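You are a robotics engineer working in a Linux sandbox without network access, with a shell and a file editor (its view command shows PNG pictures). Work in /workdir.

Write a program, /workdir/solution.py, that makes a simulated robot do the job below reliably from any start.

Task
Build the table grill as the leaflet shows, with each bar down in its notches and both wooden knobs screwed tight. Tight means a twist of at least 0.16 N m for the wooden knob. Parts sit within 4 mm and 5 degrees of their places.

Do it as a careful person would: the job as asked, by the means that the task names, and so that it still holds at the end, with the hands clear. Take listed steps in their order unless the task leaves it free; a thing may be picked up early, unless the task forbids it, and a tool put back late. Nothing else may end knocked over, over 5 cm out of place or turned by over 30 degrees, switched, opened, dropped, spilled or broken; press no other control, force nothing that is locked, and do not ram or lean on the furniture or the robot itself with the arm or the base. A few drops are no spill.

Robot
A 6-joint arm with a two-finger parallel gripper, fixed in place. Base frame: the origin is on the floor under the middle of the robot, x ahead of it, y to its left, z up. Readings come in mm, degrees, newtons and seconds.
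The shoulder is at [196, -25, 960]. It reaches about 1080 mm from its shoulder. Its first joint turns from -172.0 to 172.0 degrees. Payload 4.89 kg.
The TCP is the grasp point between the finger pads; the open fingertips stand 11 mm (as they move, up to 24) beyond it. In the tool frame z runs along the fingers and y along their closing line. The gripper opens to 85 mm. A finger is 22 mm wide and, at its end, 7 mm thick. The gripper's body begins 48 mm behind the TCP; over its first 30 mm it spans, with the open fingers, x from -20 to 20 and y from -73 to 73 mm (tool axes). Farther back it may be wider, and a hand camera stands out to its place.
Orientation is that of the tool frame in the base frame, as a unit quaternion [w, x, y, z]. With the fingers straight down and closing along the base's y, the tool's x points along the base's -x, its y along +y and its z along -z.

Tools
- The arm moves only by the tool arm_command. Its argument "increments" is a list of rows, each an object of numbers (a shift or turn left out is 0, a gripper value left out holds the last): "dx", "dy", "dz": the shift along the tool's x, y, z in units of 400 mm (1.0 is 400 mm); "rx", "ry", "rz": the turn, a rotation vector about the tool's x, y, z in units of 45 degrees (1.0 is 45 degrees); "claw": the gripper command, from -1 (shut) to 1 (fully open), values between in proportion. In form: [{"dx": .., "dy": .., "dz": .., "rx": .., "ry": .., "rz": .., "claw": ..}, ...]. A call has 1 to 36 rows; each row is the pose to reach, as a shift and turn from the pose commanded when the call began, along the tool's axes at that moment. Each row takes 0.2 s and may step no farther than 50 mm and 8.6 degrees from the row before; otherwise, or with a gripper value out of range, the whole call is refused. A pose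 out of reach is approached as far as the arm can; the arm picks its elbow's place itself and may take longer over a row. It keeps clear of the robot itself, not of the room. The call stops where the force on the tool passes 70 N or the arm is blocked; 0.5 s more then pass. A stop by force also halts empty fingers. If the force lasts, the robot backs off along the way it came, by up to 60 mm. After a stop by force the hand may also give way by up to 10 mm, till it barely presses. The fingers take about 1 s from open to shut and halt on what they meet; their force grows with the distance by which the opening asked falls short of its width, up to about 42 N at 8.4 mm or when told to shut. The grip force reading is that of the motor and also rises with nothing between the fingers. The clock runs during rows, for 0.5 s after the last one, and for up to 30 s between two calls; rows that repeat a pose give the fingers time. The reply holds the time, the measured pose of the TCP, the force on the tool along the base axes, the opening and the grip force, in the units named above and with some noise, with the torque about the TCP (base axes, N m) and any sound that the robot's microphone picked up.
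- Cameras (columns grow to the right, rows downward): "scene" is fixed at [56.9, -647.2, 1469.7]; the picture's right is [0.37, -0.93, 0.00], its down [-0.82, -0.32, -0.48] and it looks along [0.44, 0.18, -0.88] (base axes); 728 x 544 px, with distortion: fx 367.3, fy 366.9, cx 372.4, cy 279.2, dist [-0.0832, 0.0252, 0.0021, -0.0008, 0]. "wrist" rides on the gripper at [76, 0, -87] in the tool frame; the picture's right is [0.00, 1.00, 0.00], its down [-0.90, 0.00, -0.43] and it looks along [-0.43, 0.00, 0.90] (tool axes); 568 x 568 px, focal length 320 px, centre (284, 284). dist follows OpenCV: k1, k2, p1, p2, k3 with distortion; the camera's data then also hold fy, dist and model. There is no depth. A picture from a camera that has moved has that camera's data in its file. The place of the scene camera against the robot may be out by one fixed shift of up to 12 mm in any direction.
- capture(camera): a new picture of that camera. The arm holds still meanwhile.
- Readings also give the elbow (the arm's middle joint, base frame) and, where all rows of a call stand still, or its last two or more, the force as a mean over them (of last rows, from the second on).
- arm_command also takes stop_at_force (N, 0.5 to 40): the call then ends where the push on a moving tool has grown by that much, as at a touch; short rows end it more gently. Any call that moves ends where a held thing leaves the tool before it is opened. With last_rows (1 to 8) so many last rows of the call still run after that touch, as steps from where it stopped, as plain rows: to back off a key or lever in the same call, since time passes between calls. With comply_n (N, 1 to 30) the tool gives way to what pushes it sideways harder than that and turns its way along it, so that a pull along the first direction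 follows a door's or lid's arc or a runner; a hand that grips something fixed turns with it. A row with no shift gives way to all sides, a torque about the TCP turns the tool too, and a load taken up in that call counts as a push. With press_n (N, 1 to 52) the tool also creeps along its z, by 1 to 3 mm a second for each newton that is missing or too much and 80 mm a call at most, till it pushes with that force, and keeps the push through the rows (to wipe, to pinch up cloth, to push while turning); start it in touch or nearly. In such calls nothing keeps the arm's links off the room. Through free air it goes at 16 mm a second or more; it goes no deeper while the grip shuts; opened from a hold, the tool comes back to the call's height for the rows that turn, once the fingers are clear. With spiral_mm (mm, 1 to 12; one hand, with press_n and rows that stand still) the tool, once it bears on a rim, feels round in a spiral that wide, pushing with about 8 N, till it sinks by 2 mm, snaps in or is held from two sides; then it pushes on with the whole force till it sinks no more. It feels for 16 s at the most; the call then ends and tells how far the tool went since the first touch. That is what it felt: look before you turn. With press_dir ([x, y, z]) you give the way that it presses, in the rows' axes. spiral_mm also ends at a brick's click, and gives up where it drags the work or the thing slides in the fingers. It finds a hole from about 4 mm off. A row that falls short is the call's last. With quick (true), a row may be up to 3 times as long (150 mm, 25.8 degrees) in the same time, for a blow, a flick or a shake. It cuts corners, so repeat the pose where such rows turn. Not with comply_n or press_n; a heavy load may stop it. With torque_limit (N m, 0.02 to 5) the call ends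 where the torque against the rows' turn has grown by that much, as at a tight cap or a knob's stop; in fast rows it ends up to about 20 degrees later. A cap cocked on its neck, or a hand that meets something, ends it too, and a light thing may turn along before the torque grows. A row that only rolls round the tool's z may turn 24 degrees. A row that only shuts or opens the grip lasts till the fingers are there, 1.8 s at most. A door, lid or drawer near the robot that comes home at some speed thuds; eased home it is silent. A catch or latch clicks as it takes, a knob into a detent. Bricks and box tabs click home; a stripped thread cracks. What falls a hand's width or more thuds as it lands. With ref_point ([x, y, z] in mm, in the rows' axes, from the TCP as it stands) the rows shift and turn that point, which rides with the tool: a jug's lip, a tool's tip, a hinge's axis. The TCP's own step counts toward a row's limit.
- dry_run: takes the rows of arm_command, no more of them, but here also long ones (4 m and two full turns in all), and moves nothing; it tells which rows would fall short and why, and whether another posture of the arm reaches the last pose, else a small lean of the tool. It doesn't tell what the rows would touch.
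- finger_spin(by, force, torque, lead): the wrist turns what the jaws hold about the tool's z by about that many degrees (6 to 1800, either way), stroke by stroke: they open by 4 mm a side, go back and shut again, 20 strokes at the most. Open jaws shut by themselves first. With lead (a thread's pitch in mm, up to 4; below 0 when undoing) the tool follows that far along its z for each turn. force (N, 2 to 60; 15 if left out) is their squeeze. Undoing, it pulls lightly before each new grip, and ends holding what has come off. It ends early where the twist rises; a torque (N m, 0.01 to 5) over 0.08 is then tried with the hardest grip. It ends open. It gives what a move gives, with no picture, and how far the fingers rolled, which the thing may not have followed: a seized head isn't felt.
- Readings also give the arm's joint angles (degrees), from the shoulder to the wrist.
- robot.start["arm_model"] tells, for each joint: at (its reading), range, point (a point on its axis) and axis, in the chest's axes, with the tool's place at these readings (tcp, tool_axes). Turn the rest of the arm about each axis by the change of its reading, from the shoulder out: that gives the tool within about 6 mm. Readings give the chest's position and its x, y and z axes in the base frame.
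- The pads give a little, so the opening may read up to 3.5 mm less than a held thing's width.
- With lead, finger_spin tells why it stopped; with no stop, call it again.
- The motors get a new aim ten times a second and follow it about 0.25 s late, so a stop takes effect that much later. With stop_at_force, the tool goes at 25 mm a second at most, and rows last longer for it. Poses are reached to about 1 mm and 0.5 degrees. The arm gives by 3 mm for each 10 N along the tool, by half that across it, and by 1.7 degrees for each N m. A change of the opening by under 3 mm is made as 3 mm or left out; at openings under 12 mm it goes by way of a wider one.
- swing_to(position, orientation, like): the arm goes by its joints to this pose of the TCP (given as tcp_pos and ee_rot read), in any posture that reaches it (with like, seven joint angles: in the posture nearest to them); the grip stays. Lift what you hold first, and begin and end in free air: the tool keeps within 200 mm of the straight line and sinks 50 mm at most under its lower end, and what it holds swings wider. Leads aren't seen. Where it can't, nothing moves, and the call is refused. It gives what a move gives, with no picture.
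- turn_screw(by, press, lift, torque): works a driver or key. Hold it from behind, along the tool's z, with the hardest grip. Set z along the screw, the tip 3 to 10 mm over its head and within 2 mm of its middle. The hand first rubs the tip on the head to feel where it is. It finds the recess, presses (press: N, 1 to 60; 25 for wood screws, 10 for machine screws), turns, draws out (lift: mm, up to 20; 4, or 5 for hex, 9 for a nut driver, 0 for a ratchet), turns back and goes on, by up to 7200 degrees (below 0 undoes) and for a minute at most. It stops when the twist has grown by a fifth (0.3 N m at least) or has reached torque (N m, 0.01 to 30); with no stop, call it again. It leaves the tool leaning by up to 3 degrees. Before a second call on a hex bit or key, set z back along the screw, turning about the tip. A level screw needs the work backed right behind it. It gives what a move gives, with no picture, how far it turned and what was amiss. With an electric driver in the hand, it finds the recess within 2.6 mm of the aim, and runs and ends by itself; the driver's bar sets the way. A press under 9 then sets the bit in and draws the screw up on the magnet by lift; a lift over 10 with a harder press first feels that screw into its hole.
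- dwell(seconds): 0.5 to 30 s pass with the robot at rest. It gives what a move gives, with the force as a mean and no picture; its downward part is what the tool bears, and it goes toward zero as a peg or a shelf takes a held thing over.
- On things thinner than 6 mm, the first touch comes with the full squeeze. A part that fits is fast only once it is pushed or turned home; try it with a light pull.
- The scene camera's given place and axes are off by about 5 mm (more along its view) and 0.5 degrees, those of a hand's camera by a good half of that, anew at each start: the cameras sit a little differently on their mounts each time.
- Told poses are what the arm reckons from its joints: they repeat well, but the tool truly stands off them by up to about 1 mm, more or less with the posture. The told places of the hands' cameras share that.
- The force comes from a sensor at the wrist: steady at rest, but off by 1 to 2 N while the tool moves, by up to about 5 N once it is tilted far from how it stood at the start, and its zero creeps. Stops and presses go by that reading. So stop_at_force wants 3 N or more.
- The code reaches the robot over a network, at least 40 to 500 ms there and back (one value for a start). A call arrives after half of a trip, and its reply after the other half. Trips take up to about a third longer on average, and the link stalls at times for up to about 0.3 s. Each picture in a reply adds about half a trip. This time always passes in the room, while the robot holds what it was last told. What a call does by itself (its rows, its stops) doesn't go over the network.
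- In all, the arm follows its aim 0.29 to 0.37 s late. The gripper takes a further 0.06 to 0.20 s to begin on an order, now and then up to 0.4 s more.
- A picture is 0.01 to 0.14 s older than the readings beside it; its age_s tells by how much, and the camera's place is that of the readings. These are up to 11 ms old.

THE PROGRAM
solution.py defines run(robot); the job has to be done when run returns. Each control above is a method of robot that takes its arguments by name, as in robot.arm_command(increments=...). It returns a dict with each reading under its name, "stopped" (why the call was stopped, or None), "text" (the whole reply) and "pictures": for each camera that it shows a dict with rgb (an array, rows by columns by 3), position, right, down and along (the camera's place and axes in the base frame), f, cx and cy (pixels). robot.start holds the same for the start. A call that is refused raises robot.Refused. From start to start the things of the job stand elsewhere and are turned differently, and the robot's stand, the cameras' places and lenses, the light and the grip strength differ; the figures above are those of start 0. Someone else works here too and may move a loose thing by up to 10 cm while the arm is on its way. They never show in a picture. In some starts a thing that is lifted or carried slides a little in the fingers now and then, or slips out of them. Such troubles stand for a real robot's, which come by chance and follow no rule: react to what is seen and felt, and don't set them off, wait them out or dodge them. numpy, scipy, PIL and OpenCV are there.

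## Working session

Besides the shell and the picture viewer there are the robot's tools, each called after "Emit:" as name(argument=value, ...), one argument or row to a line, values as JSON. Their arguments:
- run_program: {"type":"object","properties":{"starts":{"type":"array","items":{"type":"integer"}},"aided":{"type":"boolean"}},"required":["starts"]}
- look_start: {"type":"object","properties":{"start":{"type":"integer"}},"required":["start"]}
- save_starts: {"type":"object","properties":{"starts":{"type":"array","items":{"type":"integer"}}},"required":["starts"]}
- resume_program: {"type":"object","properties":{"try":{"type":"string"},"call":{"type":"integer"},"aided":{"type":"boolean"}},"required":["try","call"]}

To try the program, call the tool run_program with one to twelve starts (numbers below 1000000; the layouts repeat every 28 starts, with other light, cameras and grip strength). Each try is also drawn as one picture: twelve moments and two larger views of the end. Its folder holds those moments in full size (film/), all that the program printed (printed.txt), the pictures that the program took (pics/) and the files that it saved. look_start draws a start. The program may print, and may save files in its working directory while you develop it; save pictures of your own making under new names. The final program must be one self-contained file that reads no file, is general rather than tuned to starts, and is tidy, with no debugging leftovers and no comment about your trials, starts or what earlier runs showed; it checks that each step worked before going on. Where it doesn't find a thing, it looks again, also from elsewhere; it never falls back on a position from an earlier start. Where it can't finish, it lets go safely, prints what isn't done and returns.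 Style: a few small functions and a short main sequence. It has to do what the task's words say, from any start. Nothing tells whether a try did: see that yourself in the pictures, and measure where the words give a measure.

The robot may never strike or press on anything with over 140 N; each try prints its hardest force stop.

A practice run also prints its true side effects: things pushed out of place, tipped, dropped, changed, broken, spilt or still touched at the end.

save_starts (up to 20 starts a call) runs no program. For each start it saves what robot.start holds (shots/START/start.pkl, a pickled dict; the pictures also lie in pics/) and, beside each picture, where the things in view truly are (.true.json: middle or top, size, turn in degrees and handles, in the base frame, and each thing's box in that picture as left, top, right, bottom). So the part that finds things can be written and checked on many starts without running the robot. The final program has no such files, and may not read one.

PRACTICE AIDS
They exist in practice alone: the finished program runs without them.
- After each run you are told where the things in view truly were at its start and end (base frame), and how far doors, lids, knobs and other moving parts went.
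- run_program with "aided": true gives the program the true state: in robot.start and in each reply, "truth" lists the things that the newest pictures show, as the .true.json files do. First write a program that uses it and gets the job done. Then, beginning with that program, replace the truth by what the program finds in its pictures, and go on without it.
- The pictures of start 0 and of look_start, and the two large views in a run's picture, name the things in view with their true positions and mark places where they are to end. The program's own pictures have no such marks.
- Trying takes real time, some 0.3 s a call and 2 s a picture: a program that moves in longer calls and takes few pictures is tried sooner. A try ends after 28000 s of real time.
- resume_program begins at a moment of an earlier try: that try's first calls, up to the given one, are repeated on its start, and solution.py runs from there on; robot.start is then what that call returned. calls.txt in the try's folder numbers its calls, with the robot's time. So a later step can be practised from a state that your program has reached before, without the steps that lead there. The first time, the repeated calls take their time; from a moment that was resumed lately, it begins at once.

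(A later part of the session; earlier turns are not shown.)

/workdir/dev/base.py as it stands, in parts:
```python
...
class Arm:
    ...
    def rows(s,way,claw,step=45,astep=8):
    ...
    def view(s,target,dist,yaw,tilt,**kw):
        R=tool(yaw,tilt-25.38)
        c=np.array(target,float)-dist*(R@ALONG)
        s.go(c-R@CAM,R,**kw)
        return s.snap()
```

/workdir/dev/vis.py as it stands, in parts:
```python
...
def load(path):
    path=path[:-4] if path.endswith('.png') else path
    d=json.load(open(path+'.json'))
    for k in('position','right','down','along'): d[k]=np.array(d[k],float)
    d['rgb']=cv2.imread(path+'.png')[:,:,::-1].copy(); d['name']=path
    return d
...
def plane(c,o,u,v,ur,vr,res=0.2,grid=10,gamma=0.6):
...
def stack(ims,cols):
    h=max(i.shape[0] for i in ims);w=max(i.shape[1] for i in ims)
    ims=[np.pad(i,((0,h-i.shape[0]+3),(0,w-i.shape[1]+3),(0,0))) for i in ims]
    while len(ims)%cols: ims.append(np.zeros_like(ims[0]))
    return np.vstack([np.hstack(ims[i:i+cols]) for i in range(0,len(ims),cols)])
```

View /workdir/dev/t.png

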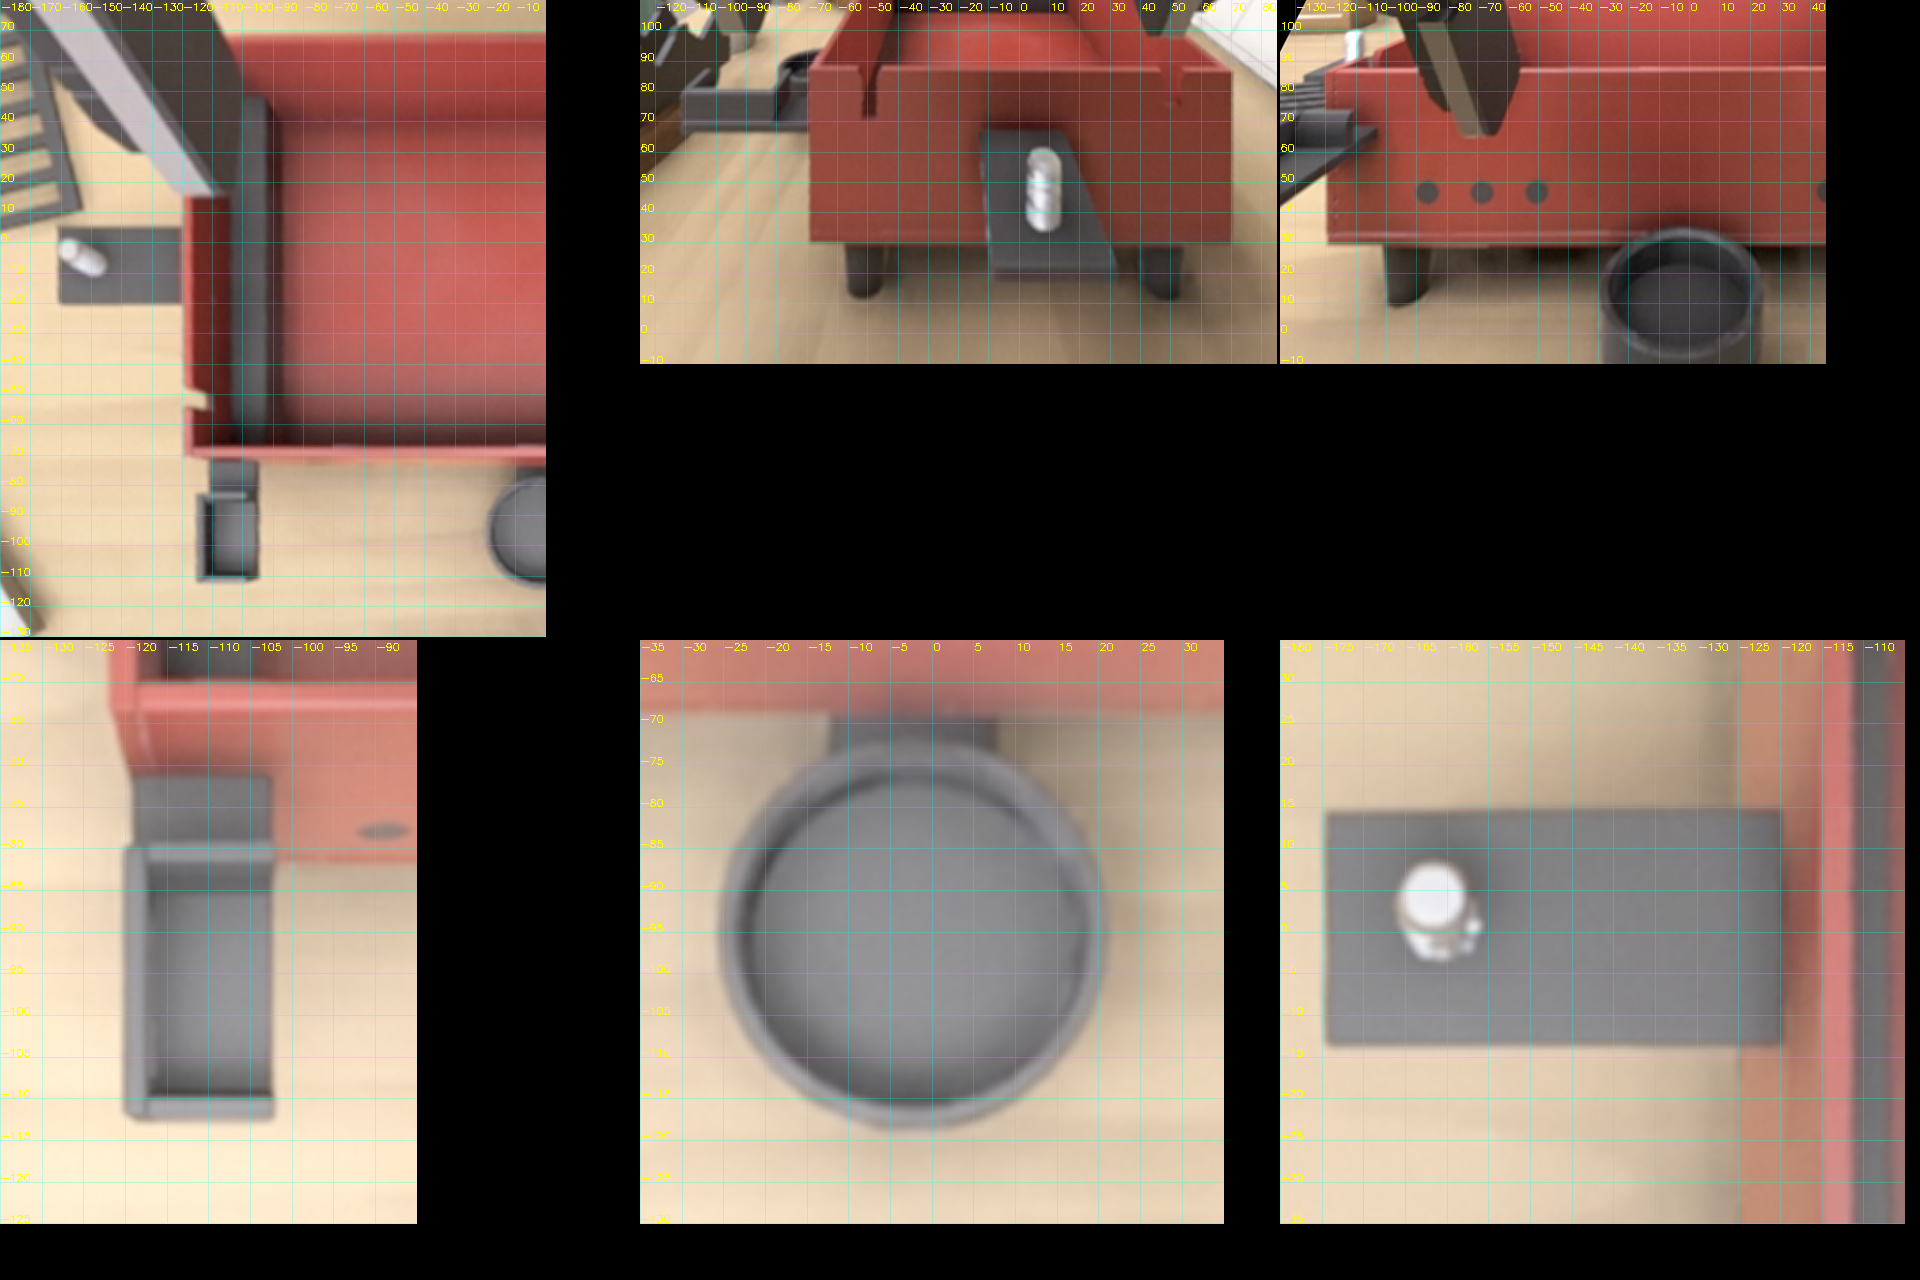

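```bash
cd /workdir; cat > dev/core.py <<'E'
import numpy as np, cv2
from scipy.spatial import ConvexHull
from scipy.spatial.transform import Rotation as Rot

def frame(xyz=(0,0,0), yaw=0., pitch=0., roll=0.):
    T=np.eye(4); T[:3,:3]=Rot.from_euler('ZYX',[yaw,pitch,roll],degrees=True).as_matrix(); T[:3,3]=xyz; return T
def twist(v):
    T=np.eye(4); T[:3,:3]=Rot.from_rotvec(v[3:]).as_matrix(); T[:3,3]=v[:3]; return T
inv=np.linalg.inv
def apply(T,P): return np.asarray(P,float)@T[:3,:3].T+T[:3,3]
def yaw_of(T): return np.degrees(np.arctan2(T[1,0],T[0,0]))
def box(x,y,z): return np.array([(a,b,c) for a in x for b in y for c in z],float)
def rod(x,y,profile,n=24,phase=0.):
    a=(np.arange(n)+phase)*2*np.pi/n
    return np.array([(x+r*np.cos(t),y+r*np.sin(t),z) for r,z in profile for t in a])
def tube(x,y,r0,r1,z0,z1,n=24):
    ring=rod(x,y,[(r0,z0),(r1,z0),(r0,z1),(r1,z1)],n).reshape(4,n,3)
    return [ring[:,[i,i-1]].reshape(-1,3) for i in range(n)]
def plate(xz,y): return np.array([(a,b,c) for a,c in xz for b in y],float)
def mirror(solids,axis):
    f=np.ones(3); f[axis]=-1
    return list(solids)+[s*f for s in solids]

class Shape:
    def __init__(s,solids,step=3.,like=None):
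        s.solids=solids
        if like is not None:
            s.__dict__.update({k:v for k,v in like.__dict__.items() if k!='solids'})
            V=np.vstack(solids); s.P=V[s.ia]*(1-s.t[:,None])+V[s.ib]*s.t[:,None]; return
        s.planes=[];rows=[];off=0
        for k,v in enumerate(solids):
            h=ConvexHull(v); s.planes.append(np.unique(np.round(h.equations,5),axis=0))
            for i,nb in enumerate(h.neighbors):
                for j in nb:
                    n1,n2=h.equations[i,:3],h.equations[j,:3]
                    if j>i and n1@n2<0.9999:
                        a,b=np.intersect1d(h.simplices[i],h.simplices[j])
                        L=np.linalg.norm(v[a]-v[b]); m=int(max(L/step,L>1.4))
                        for t in (np.arange(m)+.5)/max(m,1):
                            rows.append([*(v[a]*(1-t)+v[b]*t),*((v[b]-v[a])/L),*n1,*n2,a+off,b+off,t,k])
            off+=len(v)
        r=np.array(rows); P,N1,N2=r[:,:3],r[:,6:9],r[:,9:12]
        buried=np.zeros(len(r),bool)
        for a,b in((N1,N2),(N2,N1)):
            inward=a*(a*b).sum(1)[:,None]-b; inward/=np.linalg.norm(inward,axis=1)[:,None]
            buried|=s.inside(P+0.2*a+0.2*inward)
        r=r[~buried]
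        s.P,s.T,s.N1,s.N2=r[:,:3],r[:,3:6],r[:,6:9],r[:,9:12]
        s.ia,s.ib,s.t,s.k=r[:,12].astype(int),r[:,13].astype(int),r[:,14],r[:,15].astype(int)
    def inside(s,P):
        return np.any([(P@p[:,:3].T+p[:,3]<0).all(1) for p in s.planes],0)
    def hides(s,P,eye,shrink=0.15):
        hid=np.zeros(len(P),bool)
        for p in s.planes:
            a=P@p[:,:3].T+p[:,3]+shrink; b=p[:,:3]@eye+p[:,3]+shrink
            with np.errstate(all='ignore'): t=a/(a-b)
            t0=np.where(a>0,np.where(b<0,t,9),0).max(1); t1=np.where((b>0)&(a<=0),t,1).min(1)
            hid|=t0<t1
        return hid
    def seen(s,eye):
        f1=((eye-s.P)*s.N1).sum(1)>0; f2=((eye-s.P)*s.N2).sum(1)>0
        i=np.flatnonzero((f1!=f2)|(f1&((s.N1*s.N2).sum(1)<0.8)))
        return i[~s.hides(s.P[i],eye)]

class View:
    def __init__(s,pic):
        s.told=np.eye(4); s.told[:3]=np.array([pic['right'],pic['down'],pic['along'],pic['position']]).T
        s.told[:3,:3]=Rot.from_matrix(s.told[:3,:3]).as_matrix()
        s.f=pic['f']; s.c=np.array([pic['cx'],pic['cy']])-.5; s.rgb=pic['rgb']
        s.img=cv2.GaussianBlur(np.log(pic['rgb'].astype(np.float32)+25),(0,0),0.6)
        s.pose=s.told
    def pix(s,P,pose=None):
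        q=apply(inv(s.pose if pose is None else pose),P); return q[...,:2]/np.maximum(q[...,2:],1)*s.f+s.c
    def free(s,u):
        return (u>6).all(1)&(u<561).all(1)&((u[:,1]<338)|((abs(u[:,0]-284)<102)&(u[:,1]<490)))
    def at(s,u):
        u=u.astype(np.float32); sh=u.shape[:-1]; u=u.reshape(sh[0],-1,2)
        return cv2.remap(s.img,u[...,0],u[...,1],cv2.INTER_CUBIC,borderMode=cv2.BORDER_REPLICATE).reshape(*sh,3)

def matches(view,shape,T,sigma,others=()):
    i=shape.seen(apply(inv(T),view.pose[:3,3])); P=apply(T,shape.P[i]); u=view.pix(P)
    ok=view.free(u)
    for o,To in others: ok&=~o.hides(apply(inv(To),P),apply(inv(To),view.pose[:3,3]),-1)
    t=view.pix(apply(T,shape.P[i]+shape.T[i]))-u; L=np.linalg.norm(t,axis=1)
    ok&=L>0.3*view.f/np.linalg.norm(P-view.pose[:3,3],axis=1)
    i,u,t=i[ok],u[ok],t[ok]/L[ok,None]
    if not len(i): return i,u,t,np.zeros(0),np.zeros(0)
    n=np.c_[-t[:,1],t[:,0]]
    s=np.arange(-np.ceil(2*sigma+2),np.ceil(2*sigma+2)+.1,.5)
    prof=view.at(u[:,None,None]+s[None,:,None,None]*n[:,None,None]+np.array([-1.5,0,1.5])[None,None,:,None]*t[:,None,None]).mean(2)
    g=np.linalg.norm(prof[:,2:]-prof[:,:-2],axis=2); a,b,c=g[:,:-2],g[:,1:-1],g[:,2:]
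    off=s[2:-2]+0.25*(a-c)/np.minimum(a-2*b+c,-1e-6)
    w=np.where((b>=a)&(b>c),b**2/(b**2+0.07**2)*np.exp(-.5*(off/sigma)**2),0)
    j=w.argmax(1); r=np.arange(len(i))
    return i,u,n,np.where(w[r,j]>0,off[r,j],0),w[r,j]

def draw(view,items,scale=3,pad=15):
    im=cv2.resize((255*(view.rgb[:,:,::-1]/255.)**.75).astype(np.uint8),None,fx=scale,fy=scale,interpolation=cv2.INTER_CUBIC); U=[]
    for shape,T in items:
        i,u,n,off,w=matches(view,shape,T,1.)
        for p,ww in zip((u+.5)*scale-.5,w): cv2.circle(im,(int(p[0]*16),int(p[1]*16)),16,(0,255,0) if ww>.3 else (255,80,0),-1,cv2.LINE_AA,4)
        U.append(u)
    U=np.vstack(U)
    if not len(U): return im[:10,:10]
    a=np.maximum((U.min(0)-pad)*scale,0).astype(int); b=((U.max(0)+pad)*scale).astype(int)
    return im[a[1]:b[1],a[0]:b[0]]
E
cat > dev/models.py <<'E'
from core import *
from types import SimpleNamespace as NS
def firebox(p):
    S=[box((-p.L,p.L),(p.W-p.t,p.W),(p.z0,p.H)),box((-p.L,p.L),(-p.W+p.t,-p.W),(p.z0,p.H)),box((-p.L,p.L),(-p.W,p.W),(p.z0,p.z0+3))]
    e=[]
    x=(p.L-p.t,p.L)
    def yz(pts): return np.array([(a,b,c) for b,c in pts for a in x],float)
    def tooth(y0,y1,c0,c1): return yz([(y0,p.z0),(y1,p.z0),(y1,p.H-p.ch),(y1-c1,p.H),(y0+c0,p.H),(y0,p.H-p.ch)])
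    e+=[tooth(-p.W,-p.sy-p.sw,0,p.cw),tooth(-p.sy+p.sw,p.sy-p.sw,p.cw,p.cw),tooth(p.sy+p.sw,p.W,p.cw,0)]
    e+=[box(x,(-p.sy-4,-p.sy+4),(p.z0,p.s0)),box(x,(p.sy-4,p.sy+4),(p.z0,p.s1))]
    e+=[box((p.L-1,p.tx),(-p.ty,p.ty),(p.tz0,p.tz)),rod(p.sx,0,[(p.sr,p.tz-1),(p.sr,p.sz)],16)]
    e+=[box((p.lx,p.L-1),(-p.ly,p.ly),(p.lz0,p.lz))]
    e+=[box((p.bx0,p.bx1),(-p.W+1,p.by0),(p.bz0,p.bz)),box((p.bx0,p.bx1),(p.by0,p.by1),(p.bz0,p.bh)),box((p.bx0,p.bx1),(p.by2,p.by3),(p.bz0,p.bh)),box((p.bx2,p.bx1),(p.by0,p.by3),(p.bz0,p.bh))]
    S+=mirror(e,0)+tube(0,p.ry,p.r0,p.r1,p.rz0,p.rz1)+[rod(0,p.ry,[(p.r1,p.rz0),(p.r1,p.rz)])]
    return S
P_firebox=dict(L=118,W=70,t=3,z0=30,H=86,ch=4,cw=1.5,sy=50,sw=2.5,s0=70,s1=75,tx=172,ty=13,tz0=62,tz=66,sx=158,sr=4,sz=84,lx=102,ly=66.9,lz0=45,lz=58,
  bx0=102,bx1=118,bx2=115,by0=-111,by1=-108,by2=-84,by3=-81,bz0=66,bz=70,bh=78,ry=-96,r0=20,r1=23,rz0=20,rz=24,rz1=34)
def tray(L,W,t,H,f): return mirror([box((-L,L),(W-t,W),(0,H))],1)+mirror([box((L-t,L),(-W,W),(0,H))],0)+[box((-L,L),(-W,W),(0,f))]
def pan(p): return tray(p.L,p.W,p.t,p.H,2)+[box((-p.hx,p.hx),(-p.hy,p.hy),(1,p.hz))]
P_pan=dict(L=100,W=64.5,t=2,H=10,hx=5,hy=20,hz=19)
def gutter(p): return tray(p.L,p.W,p.t,p.H,2)
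P_gutter=dict(L=113.5,W=11,t=2,H=19)
def grate(p):
    return mirror([box((-p.L,p.L),(p.W-p.b0,p.W),(0,p.H))]+[box((-p.L,p.L),(p.pi*(k+.5)-p.b,p.pi*(k+.5)+p.b),(0,p.H)) for k in range(4)],1)+mirror([box((p.L-p.e,p.L),(-p.W,p.W),(0,p.H))],0)+[box((-p.m,p.m),(-p.W,p.W),(0,p.H)),box((-p.hx,p.hx),(-p.hy,p.hy),(1,p.hz))]
P_grate=dict(L=113,W=65,b0=6,b=3,pi=13.8,H=4,e=6,m=4,hx=5,hy=20,hz=21)
def comb(p):
    y=(-p.t,p.t)
    half=[plate([(0,0),(p.kx-p.kc,0),(p.kx,p.kz-2),(p.kx,p.kz+1),(0,p.kz+1)],y),
      plate([(95,p.kz),(p.L,p.kz),(p.L,p.ez),(p.ex,p.H),(95+p.nw,p.H),(95,p.nz)],y)]
    return mirror(half,0)+[plate([(x-19,p.kz),(x+19,p.kz),(x+19,p.nz),(x+19-p.nw,p.H),(x-19+p.nw,p.H),(x-19,p.nz)],y) for x in(-76,-38,0,38,76)]
P_comb=dict(t=2,L=126,kx=113,kc=4,kz=7,H=51,nz=36,nw=15,ez=38,ex=117)
def bar(p):
    y=(-p.L,p.L)
    return mirror([plate([(0,p.z0),(p.W,p.z1),(p.W-p.t,p.z1+.4*p.t),(0,p.z0+1.4*p.t)],y),box((p.W-p.t,p.W),y,(p.z1,p.H))],0)
P_bar=dict(L=95,W=12,t=1.6,z0=6,z1=17,H=23)
def cup(p): return tube(0,0,p.r0,p.r1,0,p.H)+[rod(0,0,[(p.r1,0),(p.r1,3)])]
P_cup=dict(r0=15,r1=18,H=31)
def knob(p):
    k=1/np.cos(np.pi/8)
    return [rod(0,0,[(p.rn,0),(p.rn,p.z0+1)]),rod(0,0,[(p.r0*k,p.z0),(p.r*k,p.z1),(p.r*k,p.z2),(p.r3*k,p.H)],8,.5)]
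P_knob=dict(rn=10,z0=15,r0=11,r=16,z1=22,z2=39,r3=12,H=45)
E
cat > dev/fitdims.py <<'E'
import sys,pickle,os; sys.path.insert(0,'dev')
from models import *; import models, vis, glob
np.set_printoptions(precision=2,suppress=True,linewidth=200)
def bundle(views,name,poses,mount,par,free,dof,fitmount,sigmas=(4,3,2,2,1.5,1,1,.8,.8),others=()):
    build=getattr(models,name); par=dict(par); par0=dict(par); poses=list(poses)
    for it,sg in enumerate(sigmas):
        fr=free if it>=2 else []
        sh=Shape(build(NS(**par)))
        dsh=[Shape(build(NS(**{**par,k:par[k]+.05})),like=sh) for k in fr]
        N=len(fr)+6+len(dof)*len(poses); A=np.zeros((N,N)); b=np.zeros(N); tot=[]
        for v in views:
            v.pose=v.told@mount
            for m,T in enumerate(poses):
                if np.linalg.norm(v.pose[:3,3]-T[:3,3])>400: continue
                i,u,n,off,w=matches(v,sh,T,sg,list(others)+[(sh,o) for o in poses if o is not T])
                if len(i)<10: continue
                J=np.zeros((len(i),N))
                for k,d in enumerate(dsh): J[:,k]=((v.pix(apply(T,d.P[i]))-u)*n).sum(1)/.05
                W=apply(T,sh.P[i])
                for k in range(6):
                    e=np.zeros(6); e[k]=1e-3
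                    if fitmount: J[:,len(fr)+k]=((v.pix(W,v.pose@twist(e))-u)*n).sum(1)/1e-3
                    if k in dof: J[:,len(fr)+6+m*len(dof)+dof.index(k)]=((v.pix(apply(frame(T[:3,3])@twist(e)@frame(-T[:3,3]),W))-u)*n).sum(1)/1e-3
                A+=J.T@(J*w[:,None]); b+=J.T@(w*off); tot.append(w)
        A+=np.eye(N)*.3
        for k,nm in enumerate(fr): b[k]+=.3*(par0[nm]-par[nm])
        x=np.linalg.solve(A,b)*(1.5)
        for k,nm in enumerate(fr): par[nm]+=x[k]
        mount=mount@twist(x[len(fr):len(fr)+6])
        for m,T in enumerate(poses):
            e=np.zeros(6); e[dof]=x[len(fr)+6+m*len(dof):][:len(dof)]
            poses[m]=frame(T[:3,3])@twist(e)@frame(-T[:3,3])@T
    print(name,'score',np.concatenate(tot).mean().round(2),'mount',mount[:3,3],np.degrees(Rot.from_matrix(mount[:3,:3]).as_rotvec()))
    print({k:round(float(par[k]),2) for k in par})
    for T in poses: print('  pose',T[:3,3],round(yaw_of(T),2))
    return par,poses,mount
def views_of(run): return [View(vis.load(f)) for f in sorted(glob.glob(run+'/pics/*wrist.png'))]
if __name__=='__main__':
    V=views_of('runs/007_start10')
    free=[k for k in P_firebox if k not in('H','ly','lz0')]
    par,poses,mount=bundle(V[1:16],'firebox',[frame((755.5,100,750),-90)],np.eye(4),P_firebox,[],[0,1,5],True,(6,5,4,3,2,2,1.5))
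    par,poses,mount=bundle(V[1:16],'firebox',poses,mount,par,free,[0,1,5],True,(2,2,2,2,1.5,1.5,1.5,1,1,1,.8,.8))
    pickle.dump((par,poses,mount),open('dev/fb10.pkl','wb'))
    sh=Shape(firebox(NS(**par)),2)
    cv2.imwrite('dev/t.png',vis.stack([draw(V[i],[(sh,poses[0])],2.2)[:760,:950] for i in(6,10,13,15)],2))
E
time python3 dev/fitdims.py
```

```text
firebox score 0.67 mount [-1.62 -1.01 -0.66] [-0.1   0.13  0.16]
{'L': 118.0, 'W': 70.0, 't': 3.0, 'z0': 30.0, 'H': 86.0, 'ch': 4.0, 'cw': 1.5, 'sy': 50.0, 'sw': 2.5, 's0': 70.0, 's1': 75.0, 'tx': 172.0, 'ty': 13.0, 'tz0': 62.0, 'tz': 66.0, 'sx': 158.0, 'sr': 4.0, 'sz': 84.0, 'lx': 102.0, 'ly': 66.9, 'lz0': 45.0, 'lz': 58.0, 'bx0': 102.0, 'bx1': 118.0, 'bx2': 115.0, 'by0': -111.0, 'by1': -108.0, 'by2': -84.0, 'by3': -81.0, 'bz0': 66.0, 'bz': 70.0, 'bh': 78.0, 'ry': -96.0, 'r0': 20.0, 'r1': 23.0, 'rz0': 20.0, 'rz': 24.0, 'rz1': 34.0}
  pose [754.54 101.05 750.  ] -89.99
firebox score 0.62 mount [-1.63 -1.17 -0.17] [-0.12  0.13  0.17]
{'L': 117.77, 'W': 69.92, 't': 3.01, 'z0': 28.79, 'H': 86.0, 'ch': 3.96, 'cw': 0.43, 'sy': 49.94, 'sw': 3.3, 's0': 69.02, 's1': 74.32, 'tx': 171.68, 'ty': 13.8, 'tz0': 63.13, 'tz': 65.83, 'sx': 157.8, 'sr': 3.65, 'sz': 82.71, 'lx': 102.09, 'ly': 66.9, 'lz0': 45.0, 'lz': 52.84, 'bx0': 100.15, 'bx1': 117.16, 'bx2': 114.37, 'by0': -112.28, 'by1': -109.44, 'by2': -83.95, 'by3': -81.55, 'bz0': 65.39, 'bz': 67.86, 'bh': 78.16, 'ry': -95.68, 'r0': 20.54, 'r1': 20.61, 'rz0': 17.67, 'rz': 23.91, 'rz1': 35.26}
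  pose [754.55 101.05 750.  ] -90.02
real	0m10.841s
user	0m12.664s
sys	0m0.535s
```

View /workdir/dev/t.png

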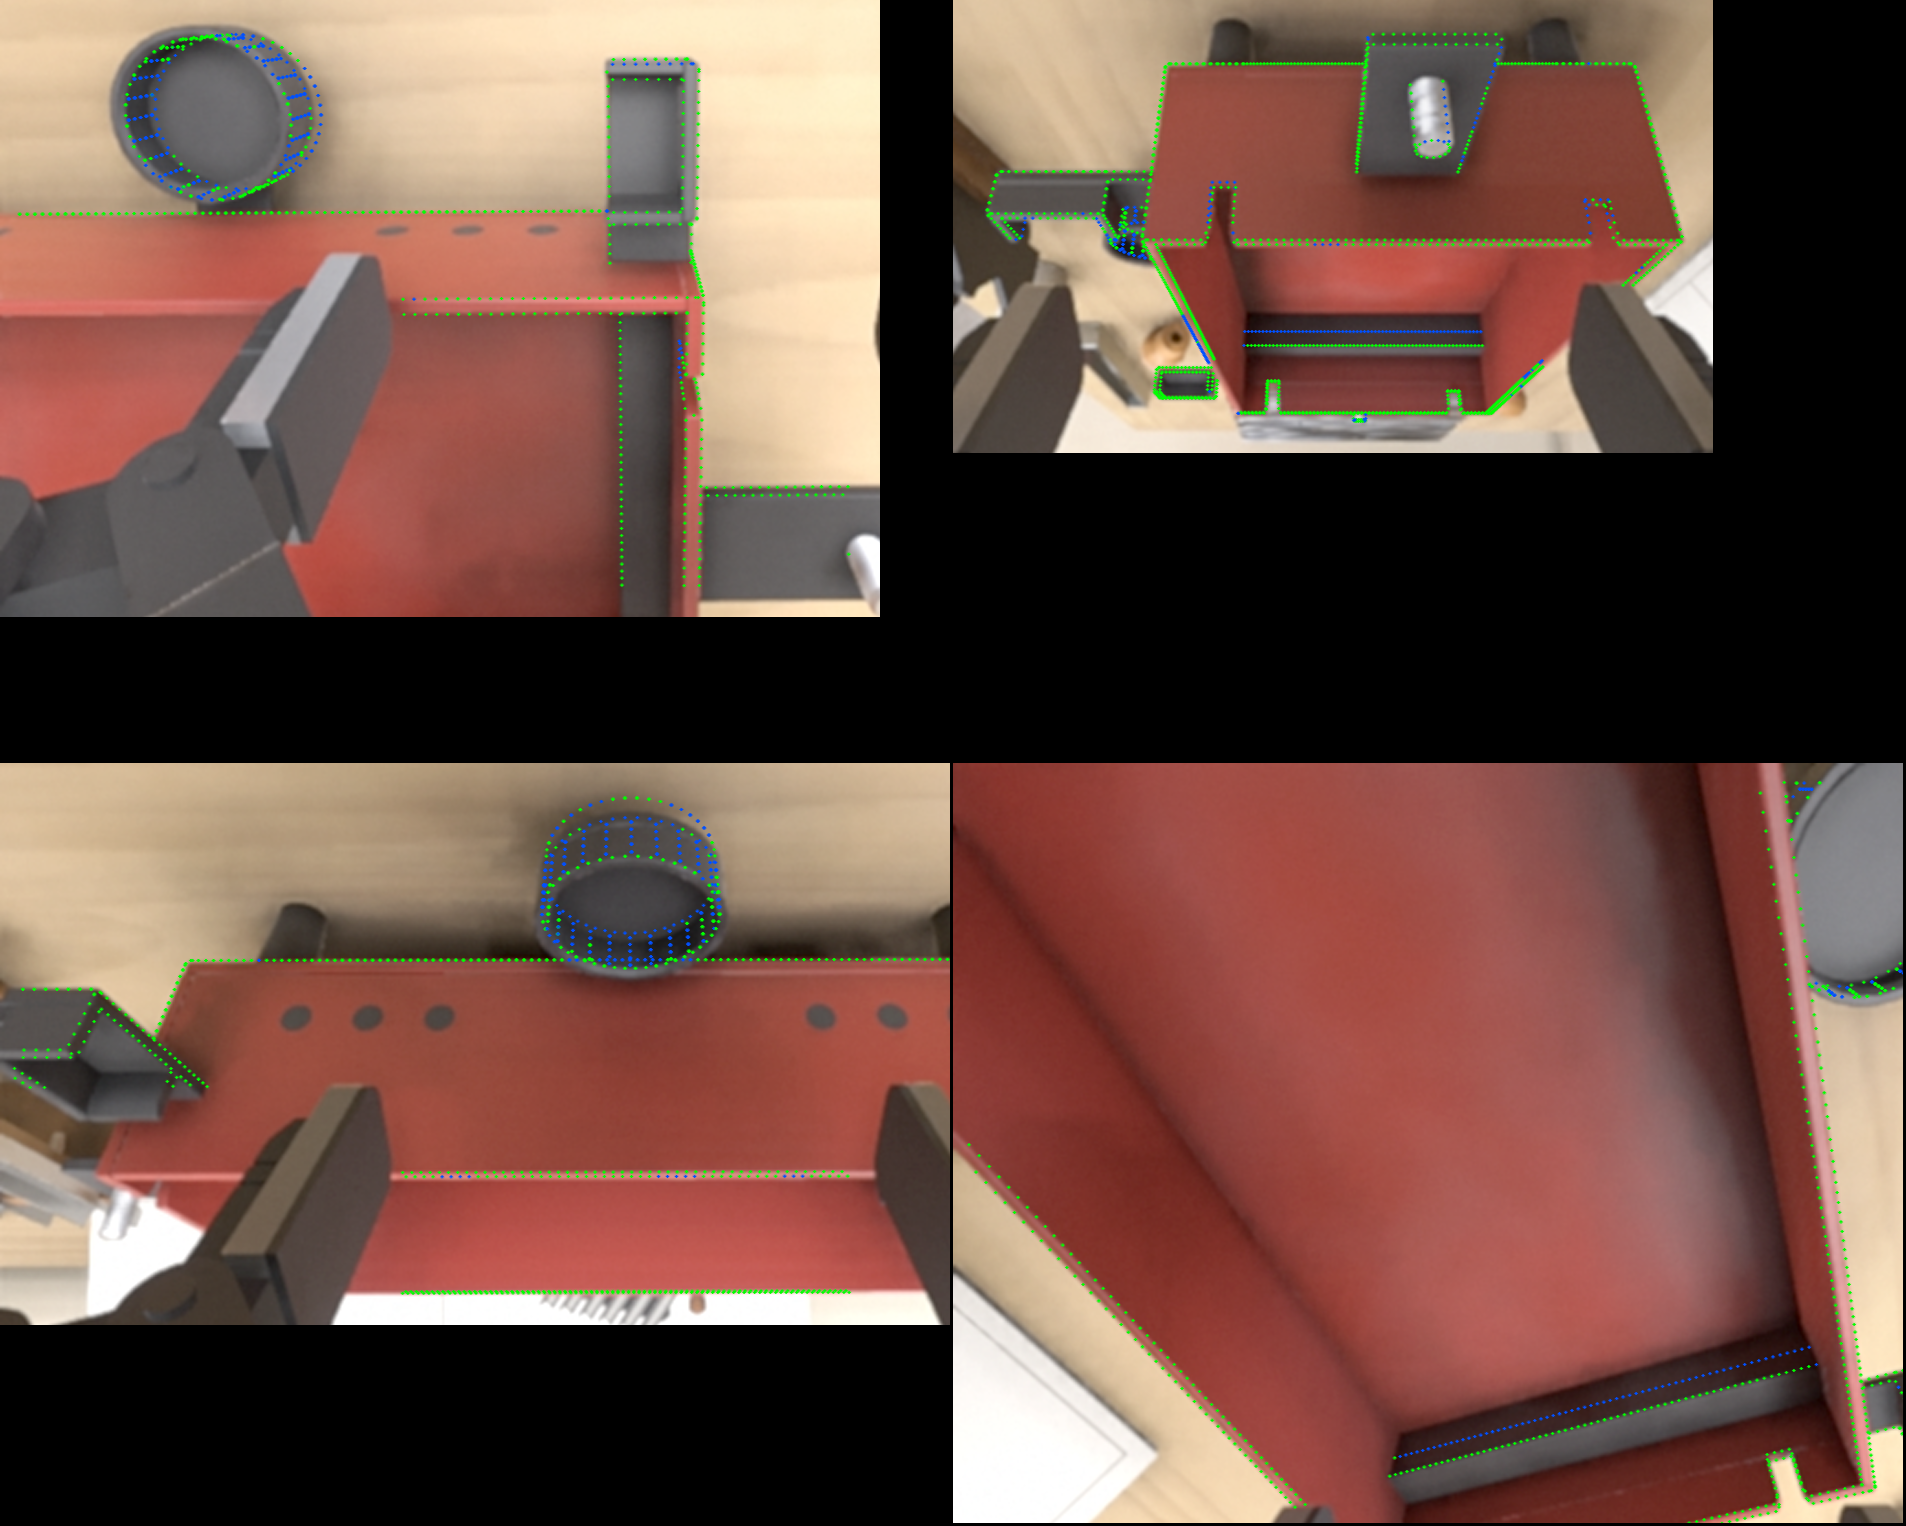

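```bash
cd /workdir; cat > dev/fit2.py <<'E'
from fitdims import *
V=views_of('runs/007_start10')
par,poses,mount=pickle.load(open('dev/fb10.pkl','rb'))
par.update(r0=20.3,r1=23.3,rz0=21,rz=24,rz1=35.2,sw=2.8,cw=1.5,sr=4)
par,fb,mount=bundle(V[1:16],'firebox',poses,mount,par,['r0','r1','rz0','rz1','ry','sw','cw','ch','sz','sx'],[0,1,5],True,(1,1,1,1,1,1,.8,.8))
out={'firebox':(par,fb)}
def do(name,vs,poses,fixed=(),dof=[0,1,5]):
    p0=getattr(models,'P_'+name)
    p,poses,_=bundle([V[i] for i in vs],name,poses,mount,p0,[k for k in p0 if k not in fixed],dof,False,(2,2,2,1.5,1.5,1.5,1,1,1,1,.8,.8))
    out[name]=(p,poses); return Shape(getattr(models,name)(NS(**p)),2),poses
ims=[]
def show(sp,vs,sc=2):
    for i in vs: ims.append(draw(V[i],[(sp[0],T) for T in sp[1]],sc)[:480,:640])
show(do('comb',[16,17,18,19,6,13,14],[frame((530,166.5,756),-83),frame((568,171,756),-83)]),[17],1.6)
show(do('bar',[20,21,22,23,24],[frame((755-1.2*k,-220.5-38*k,780),-92) for k in np.arange(6)-2.5]),[22],1.8)
show(do('gutter',[25,26,27],[frame((553,-233.5,750),87)]),[26],1.6)
show(do('cup',[28,29],[frame((560,-18.5,750))],dof=[0,1]),[29],4)
show(do('pan',[34,35,36],[frame((618,436.5,750),122)]),[35],1.2)
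show(do('grate',[37,38,39],[frame((834,425.5,750),-76)]),[37,38],1.8)
T=frame((619,-128.5,766),63)@frame(pitch=-90)@frame((0,0,-22.5))
show(do('knob',[30,31,32,33,21,22],[T],dof=[0,1,5]),[31,32],4)
pickle.dump((out,mount),open('dev/all10.pkl','wb'))
cv2.imwrite('dev/t.png',vis.stack(ims,3))
E
time python3 dev/fit2.py
```

```text
firebox score 0.66 mount [-1.64 -1.17 -0.17] [-0.12  0.13  0.17]
{'L': 117.77, 'W': 69.92, 't': 3.01, 'z0': 28.79, 'H': 86.0, 'ch': 3.77, 'cw': 0.42, 'sy': 49.94, 'sw': 3.31, 's0': 69.02, 's1': 74.32, 'tx': 171.68, 'ty': 13.8, 'tz0': 63.13, 'tz': 65.83, 'sx': 157.58, 'sr': 4.0, 'sz': 82.04, 'lx': 102.09, 'ly': 66.9, 'lz0': 45.0, 'lz': 52.84, 'bx0': 100.15, 'bx1': 117.16, 'bx2': 114.37, 'by0': -112.28, 'by1': -109.44, 'by2': -83.95, 'by3': -81.55, 'bz0': 65.39, 'bz': 67.86, 'bh': 78.16, 'ry': -95.48, 'r0': 20.53, 'r1': 23.11, 'rz0': 20.1, 'rz': 24.0, 'rz1': 35.85}
  pose [754.55 101.05 750.  ] -90.02
comb score 0.56 mount [-1.64 -1.17 -0.17] [-0.12  0.13  0.17]
{'t': 1.85, 'L': 125.46, 'kx': 113.82, 'kc': 3.05, 'kz': 11.17, 'H': 51.04, 'nz': 36.0, 'nw': 16.56, 'ez': 36.63, 'ex': 113.89}
  pose [529.8  166.68 756.  ] -82.66
  pose [567.39 171.37 756.  ] -82.64
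bar score 0.7 mount [-1.64 -1.17 -0.17] [-0.12  0.13  0.17]
{'L': 94.74, 'W': 12.38, 't': 2.16, 'z0': 6.08, 'z1': 16.59, 'H': 23.18}
  pose [ 757.78 -124.92  780.  ] -91.84
  pose [ 756.57 -162.75  780.  ] -91.84
  pose [ 755.15 -200.79  780.  ] -91.86
  pose [ 754.06 -238.7   780.  ] -91.84
  pose [ 752.91 -276.71  780.  ] -91.83
  pose [ 751.58 -314.61  780.  ] -91.83
gutter score 0.63 mount [-1.64 -1.17 -0.17] [-0.12  0.13  0.17]
{'L': 113.19, 'W': 10.91, 't': 2.02, 'H': 19.18}
  pose [ 552.73 -232.51  750.  ] 87.45
cup score 0.75 mount [-1.64 -1.17 -0.17] [-0.12  0.13  0.17]
{'r0': 15.38, 'r1': 18.24, 'H': 31.49}
  pose [559.29 -17.43 750.  ] 0.0
pan score 0.69 mount [-1.64 -1.17 -0.17] [-0.12  0.13  0.17]
{'L': 98.89, 'W': 63.31, 't': 0.0, 'H': 11.68, 'hx': 5.84, 'hy': 22.88, 'hz': 19.92}
  pose [617.82 436.66 750.  ] 121.67
grate score 0.48 mount [-1.64 -1.17 -0.17] [-0.12  0.13  0.17]
{'L': 113.02, 'W': 64.98, 'b0': 5.67, 'b': 2.8, 'pi': 13.34, 'H': 3.63, 'e': 7.14, 'm': 3.99, 'hx': 7.24, 'hy': 19.54, 'hz': 21.64}
  pose [834.29 426.53 750.  ] -75.76
knob score 0.43 mount [-1.64 -1.17 -0.17] [-0.12  0.13  0.17]
{'rn': 10.94, 'z0': 17.27, 'r0': 11.23, 'r': 14.73, 'z1': 22.19, 'z2': 39.44, 'r3': 11.49, 'H': 44.74}
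  pose [ 628.77 -107.83  766.  ] 62.98
real	0m9.019s
user	0m8.553s
sys	0m0.347s
```

View /workdir/dev/t.png

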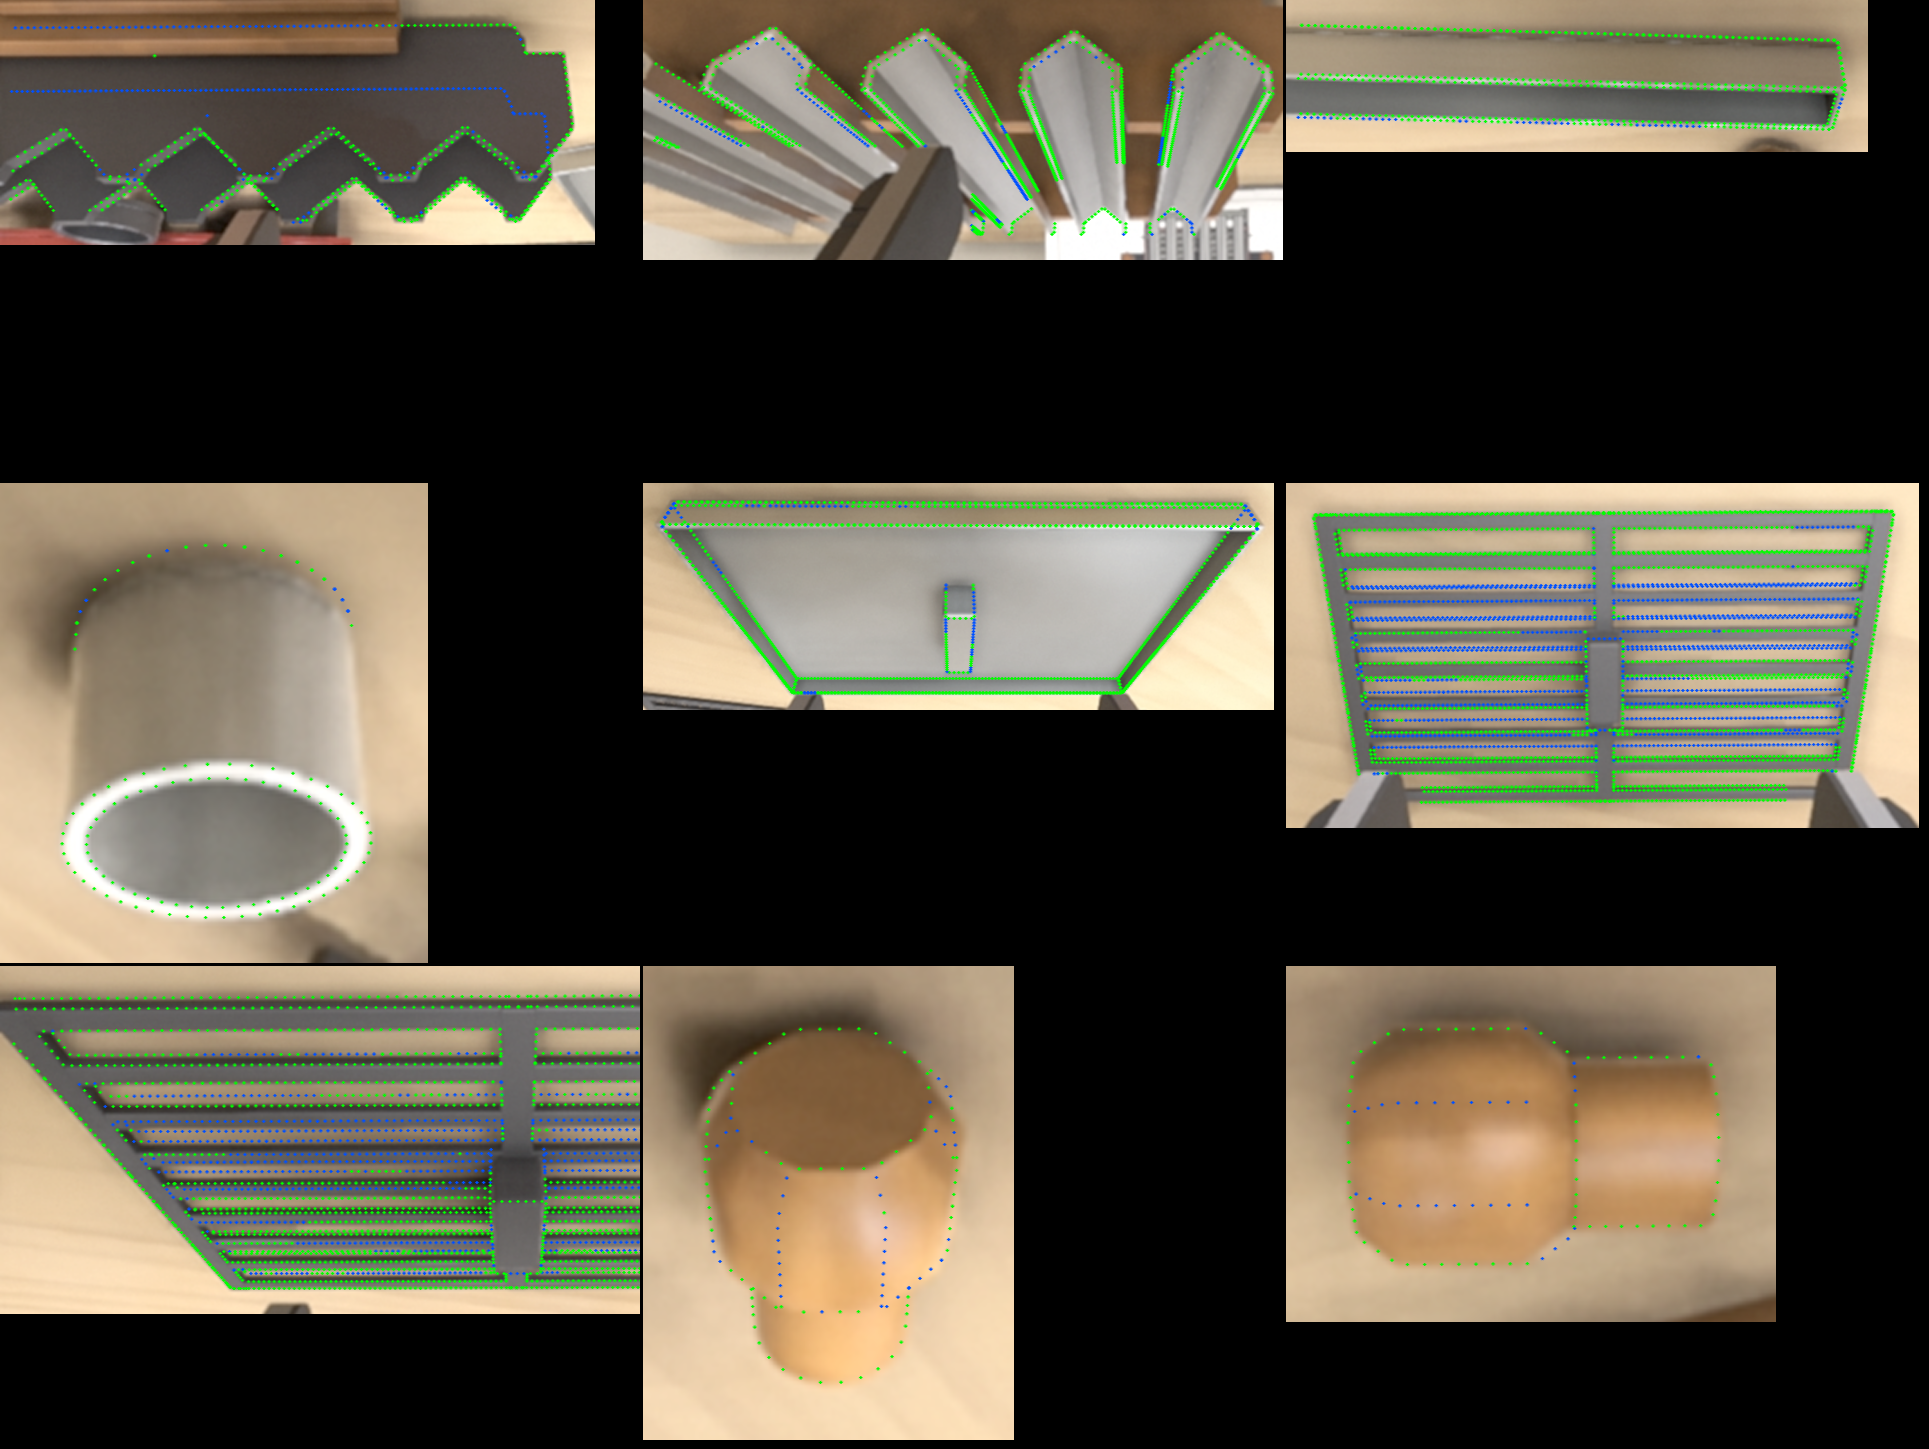

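```bash
cd /workdir; python3 - <<'E'
import re
s=open('dev/models.py').read()
s=s.replace("[box((-p.L,p.L),(p.pi*(k+.5)-p.b,p.pi*(k+.5)+p.b),(0,p.H)) for k in range(4)]","[box((-p.L,p.L),(p.pi*k-p.b,p.pi*k+p.b),(0,p.H)) for k in range(4)]").replace("pi=13.8","pi=15.4")
s=s.replace("k=1/np.cos(np.pi/8)","k=1").replace("8,.5)]","8,0)]").replace("rn=10,z0=15,r0=11,r=16,z1=22,z2=39,r3=12,H=45","rn=11,z0=17,r0=12,r=16,z1=22,z2=39,r3=12,H=45")
s=s.replace("def pan(p): return tray(p.L,p.W,p.t,p.H,2)+","def pan(p): return mirror([np.array([(a*(p.L-d),p.W-d-b,z) for a in(-1,1) for b in(0,p.t) for d,z in((p.d,0),(0,p.H))])],1)+mirror([np.array([(p.L-d-b,a*(p.W-d),z) for a in(-1,1) for b in(0,p.t) for d,z in((p.d,0),(0,p.H))])],0)+[box((-p.L+p.d,p.L-p.d),(-p.W+p.d,p.W-p.d),(0,2))]+").replace("t=2,H=10,hx=5,hy=20,hz=19","t=1.5,H=11,hx=6,hy=23,hz=19,d=2")
open('dev/models.py','w').write(s)
E
cat > dev/fit3.py <<'E'
from fitdims import *
V=views_of('runs/007_start10')
out,mount=pickle.load(open('dev/all10.pkl','rb'))
def do(name,vs,poses,fixed=(),dof=[0,1,5]):
    p0=getattr(models,'P_'+name)
    p,poses,_=bundle([V[i] for i in vs],name,poses,mount,p0,[k for k in p0 if k not in fixed],dof,False,(2,2,2,1.5,1.5,1.5,1,1,1,1,.8,.8))
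    out[name]=(p,poses); return Shape(getattr(models,name)(NS(**p)),2),poses
ims=[]
def show(sp,vs,sc=2):
    for i in vs: ims.append(draw(V[i],[(sp[0],T) for T in sp[1]],sc)[:400,:500])
show(do('pan',[34,35,36],out['pan'][1],['t']),[35],1.6)
show(do('grate',[37,38,39],out['grate'][1]),[37],1.8)
T=frame((619,-128,766),63)@frame(pitch=-90)@frame((0,0,-22.5))
show(do('knob',[30,31,32,33,21,22],[T],dof=[0,1,2,3,4,5]),[31,33],3.5)
print(out['knob'][1][0])
for i,k in ((24,5),):
    T=out['bar'][1][k]; v=V[i]; v.pose=v.told@mount
    c=dict(position=v.pose[:3,3],right=v.pose[:3,0],down=v.pose[:3,1],along=v.pose[:3,2],f=v.f,cx=284,cy=284,rgb=v.rgb)
    im=vis.plane(c,T[:3,3],T[:3,1],T[:3,2],(-100,100),(-10,30),0.1,5)
cv2.imwrite('dev/t.png',vis.stack([vis.stack(ims,4),im],1))
E
time python3 dev/fit3.py
```

```text
pan score 0.6 mount [-1.64 -1.17 -0.17] [-0.12  0.13  0.17]
{'L': 100.04, 'W': 64.34, 't': 1.5, 'H': 12.46, 'hx': 5.99, 'hy': 23.11, 'hz': 18.26, 'd': 2.05}
  pose [617.83 436.73 750.  ] 121.63
grate score 0.72 mount [-1.64 -1.17 -0.17] [-0.12  0.13  0.17]
{'L': 113.03, 'W': 64.96, 'b0': 5.68, 'b': 2.75, 'pi': 15.54, 'H': 3.6, 'e': 7.08, 'm': 4.0, 'hx': 7.25, 'hy': 19.42, 'hz': 21.69}
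  pose [834.27 426.51 750.  ] -75.8
knob score 0.42 mount [-1.64 -1.17 -0.17] [-0.12  0.13  0.17]
{'rn': 10.83, 'z0': 17.93, 'r0': 11.12, 'r': 15.74, 'z1': 22.26, 'z2': 39.62, 'r3': 12.37, 'H': 44.8}
  pose [ 628.72 -107.84  766.41] -29.28
[[   0.06   -0.89   -0.45  628.72]
 [  -0.03    0.45   -0.89 -107.84]
 [   1.      0.06   -0.    766.41]
 [   0.      0.      0.      1.  ]]
real	0m3.345s
user	0m2.932s
sys	0m0.300s
```

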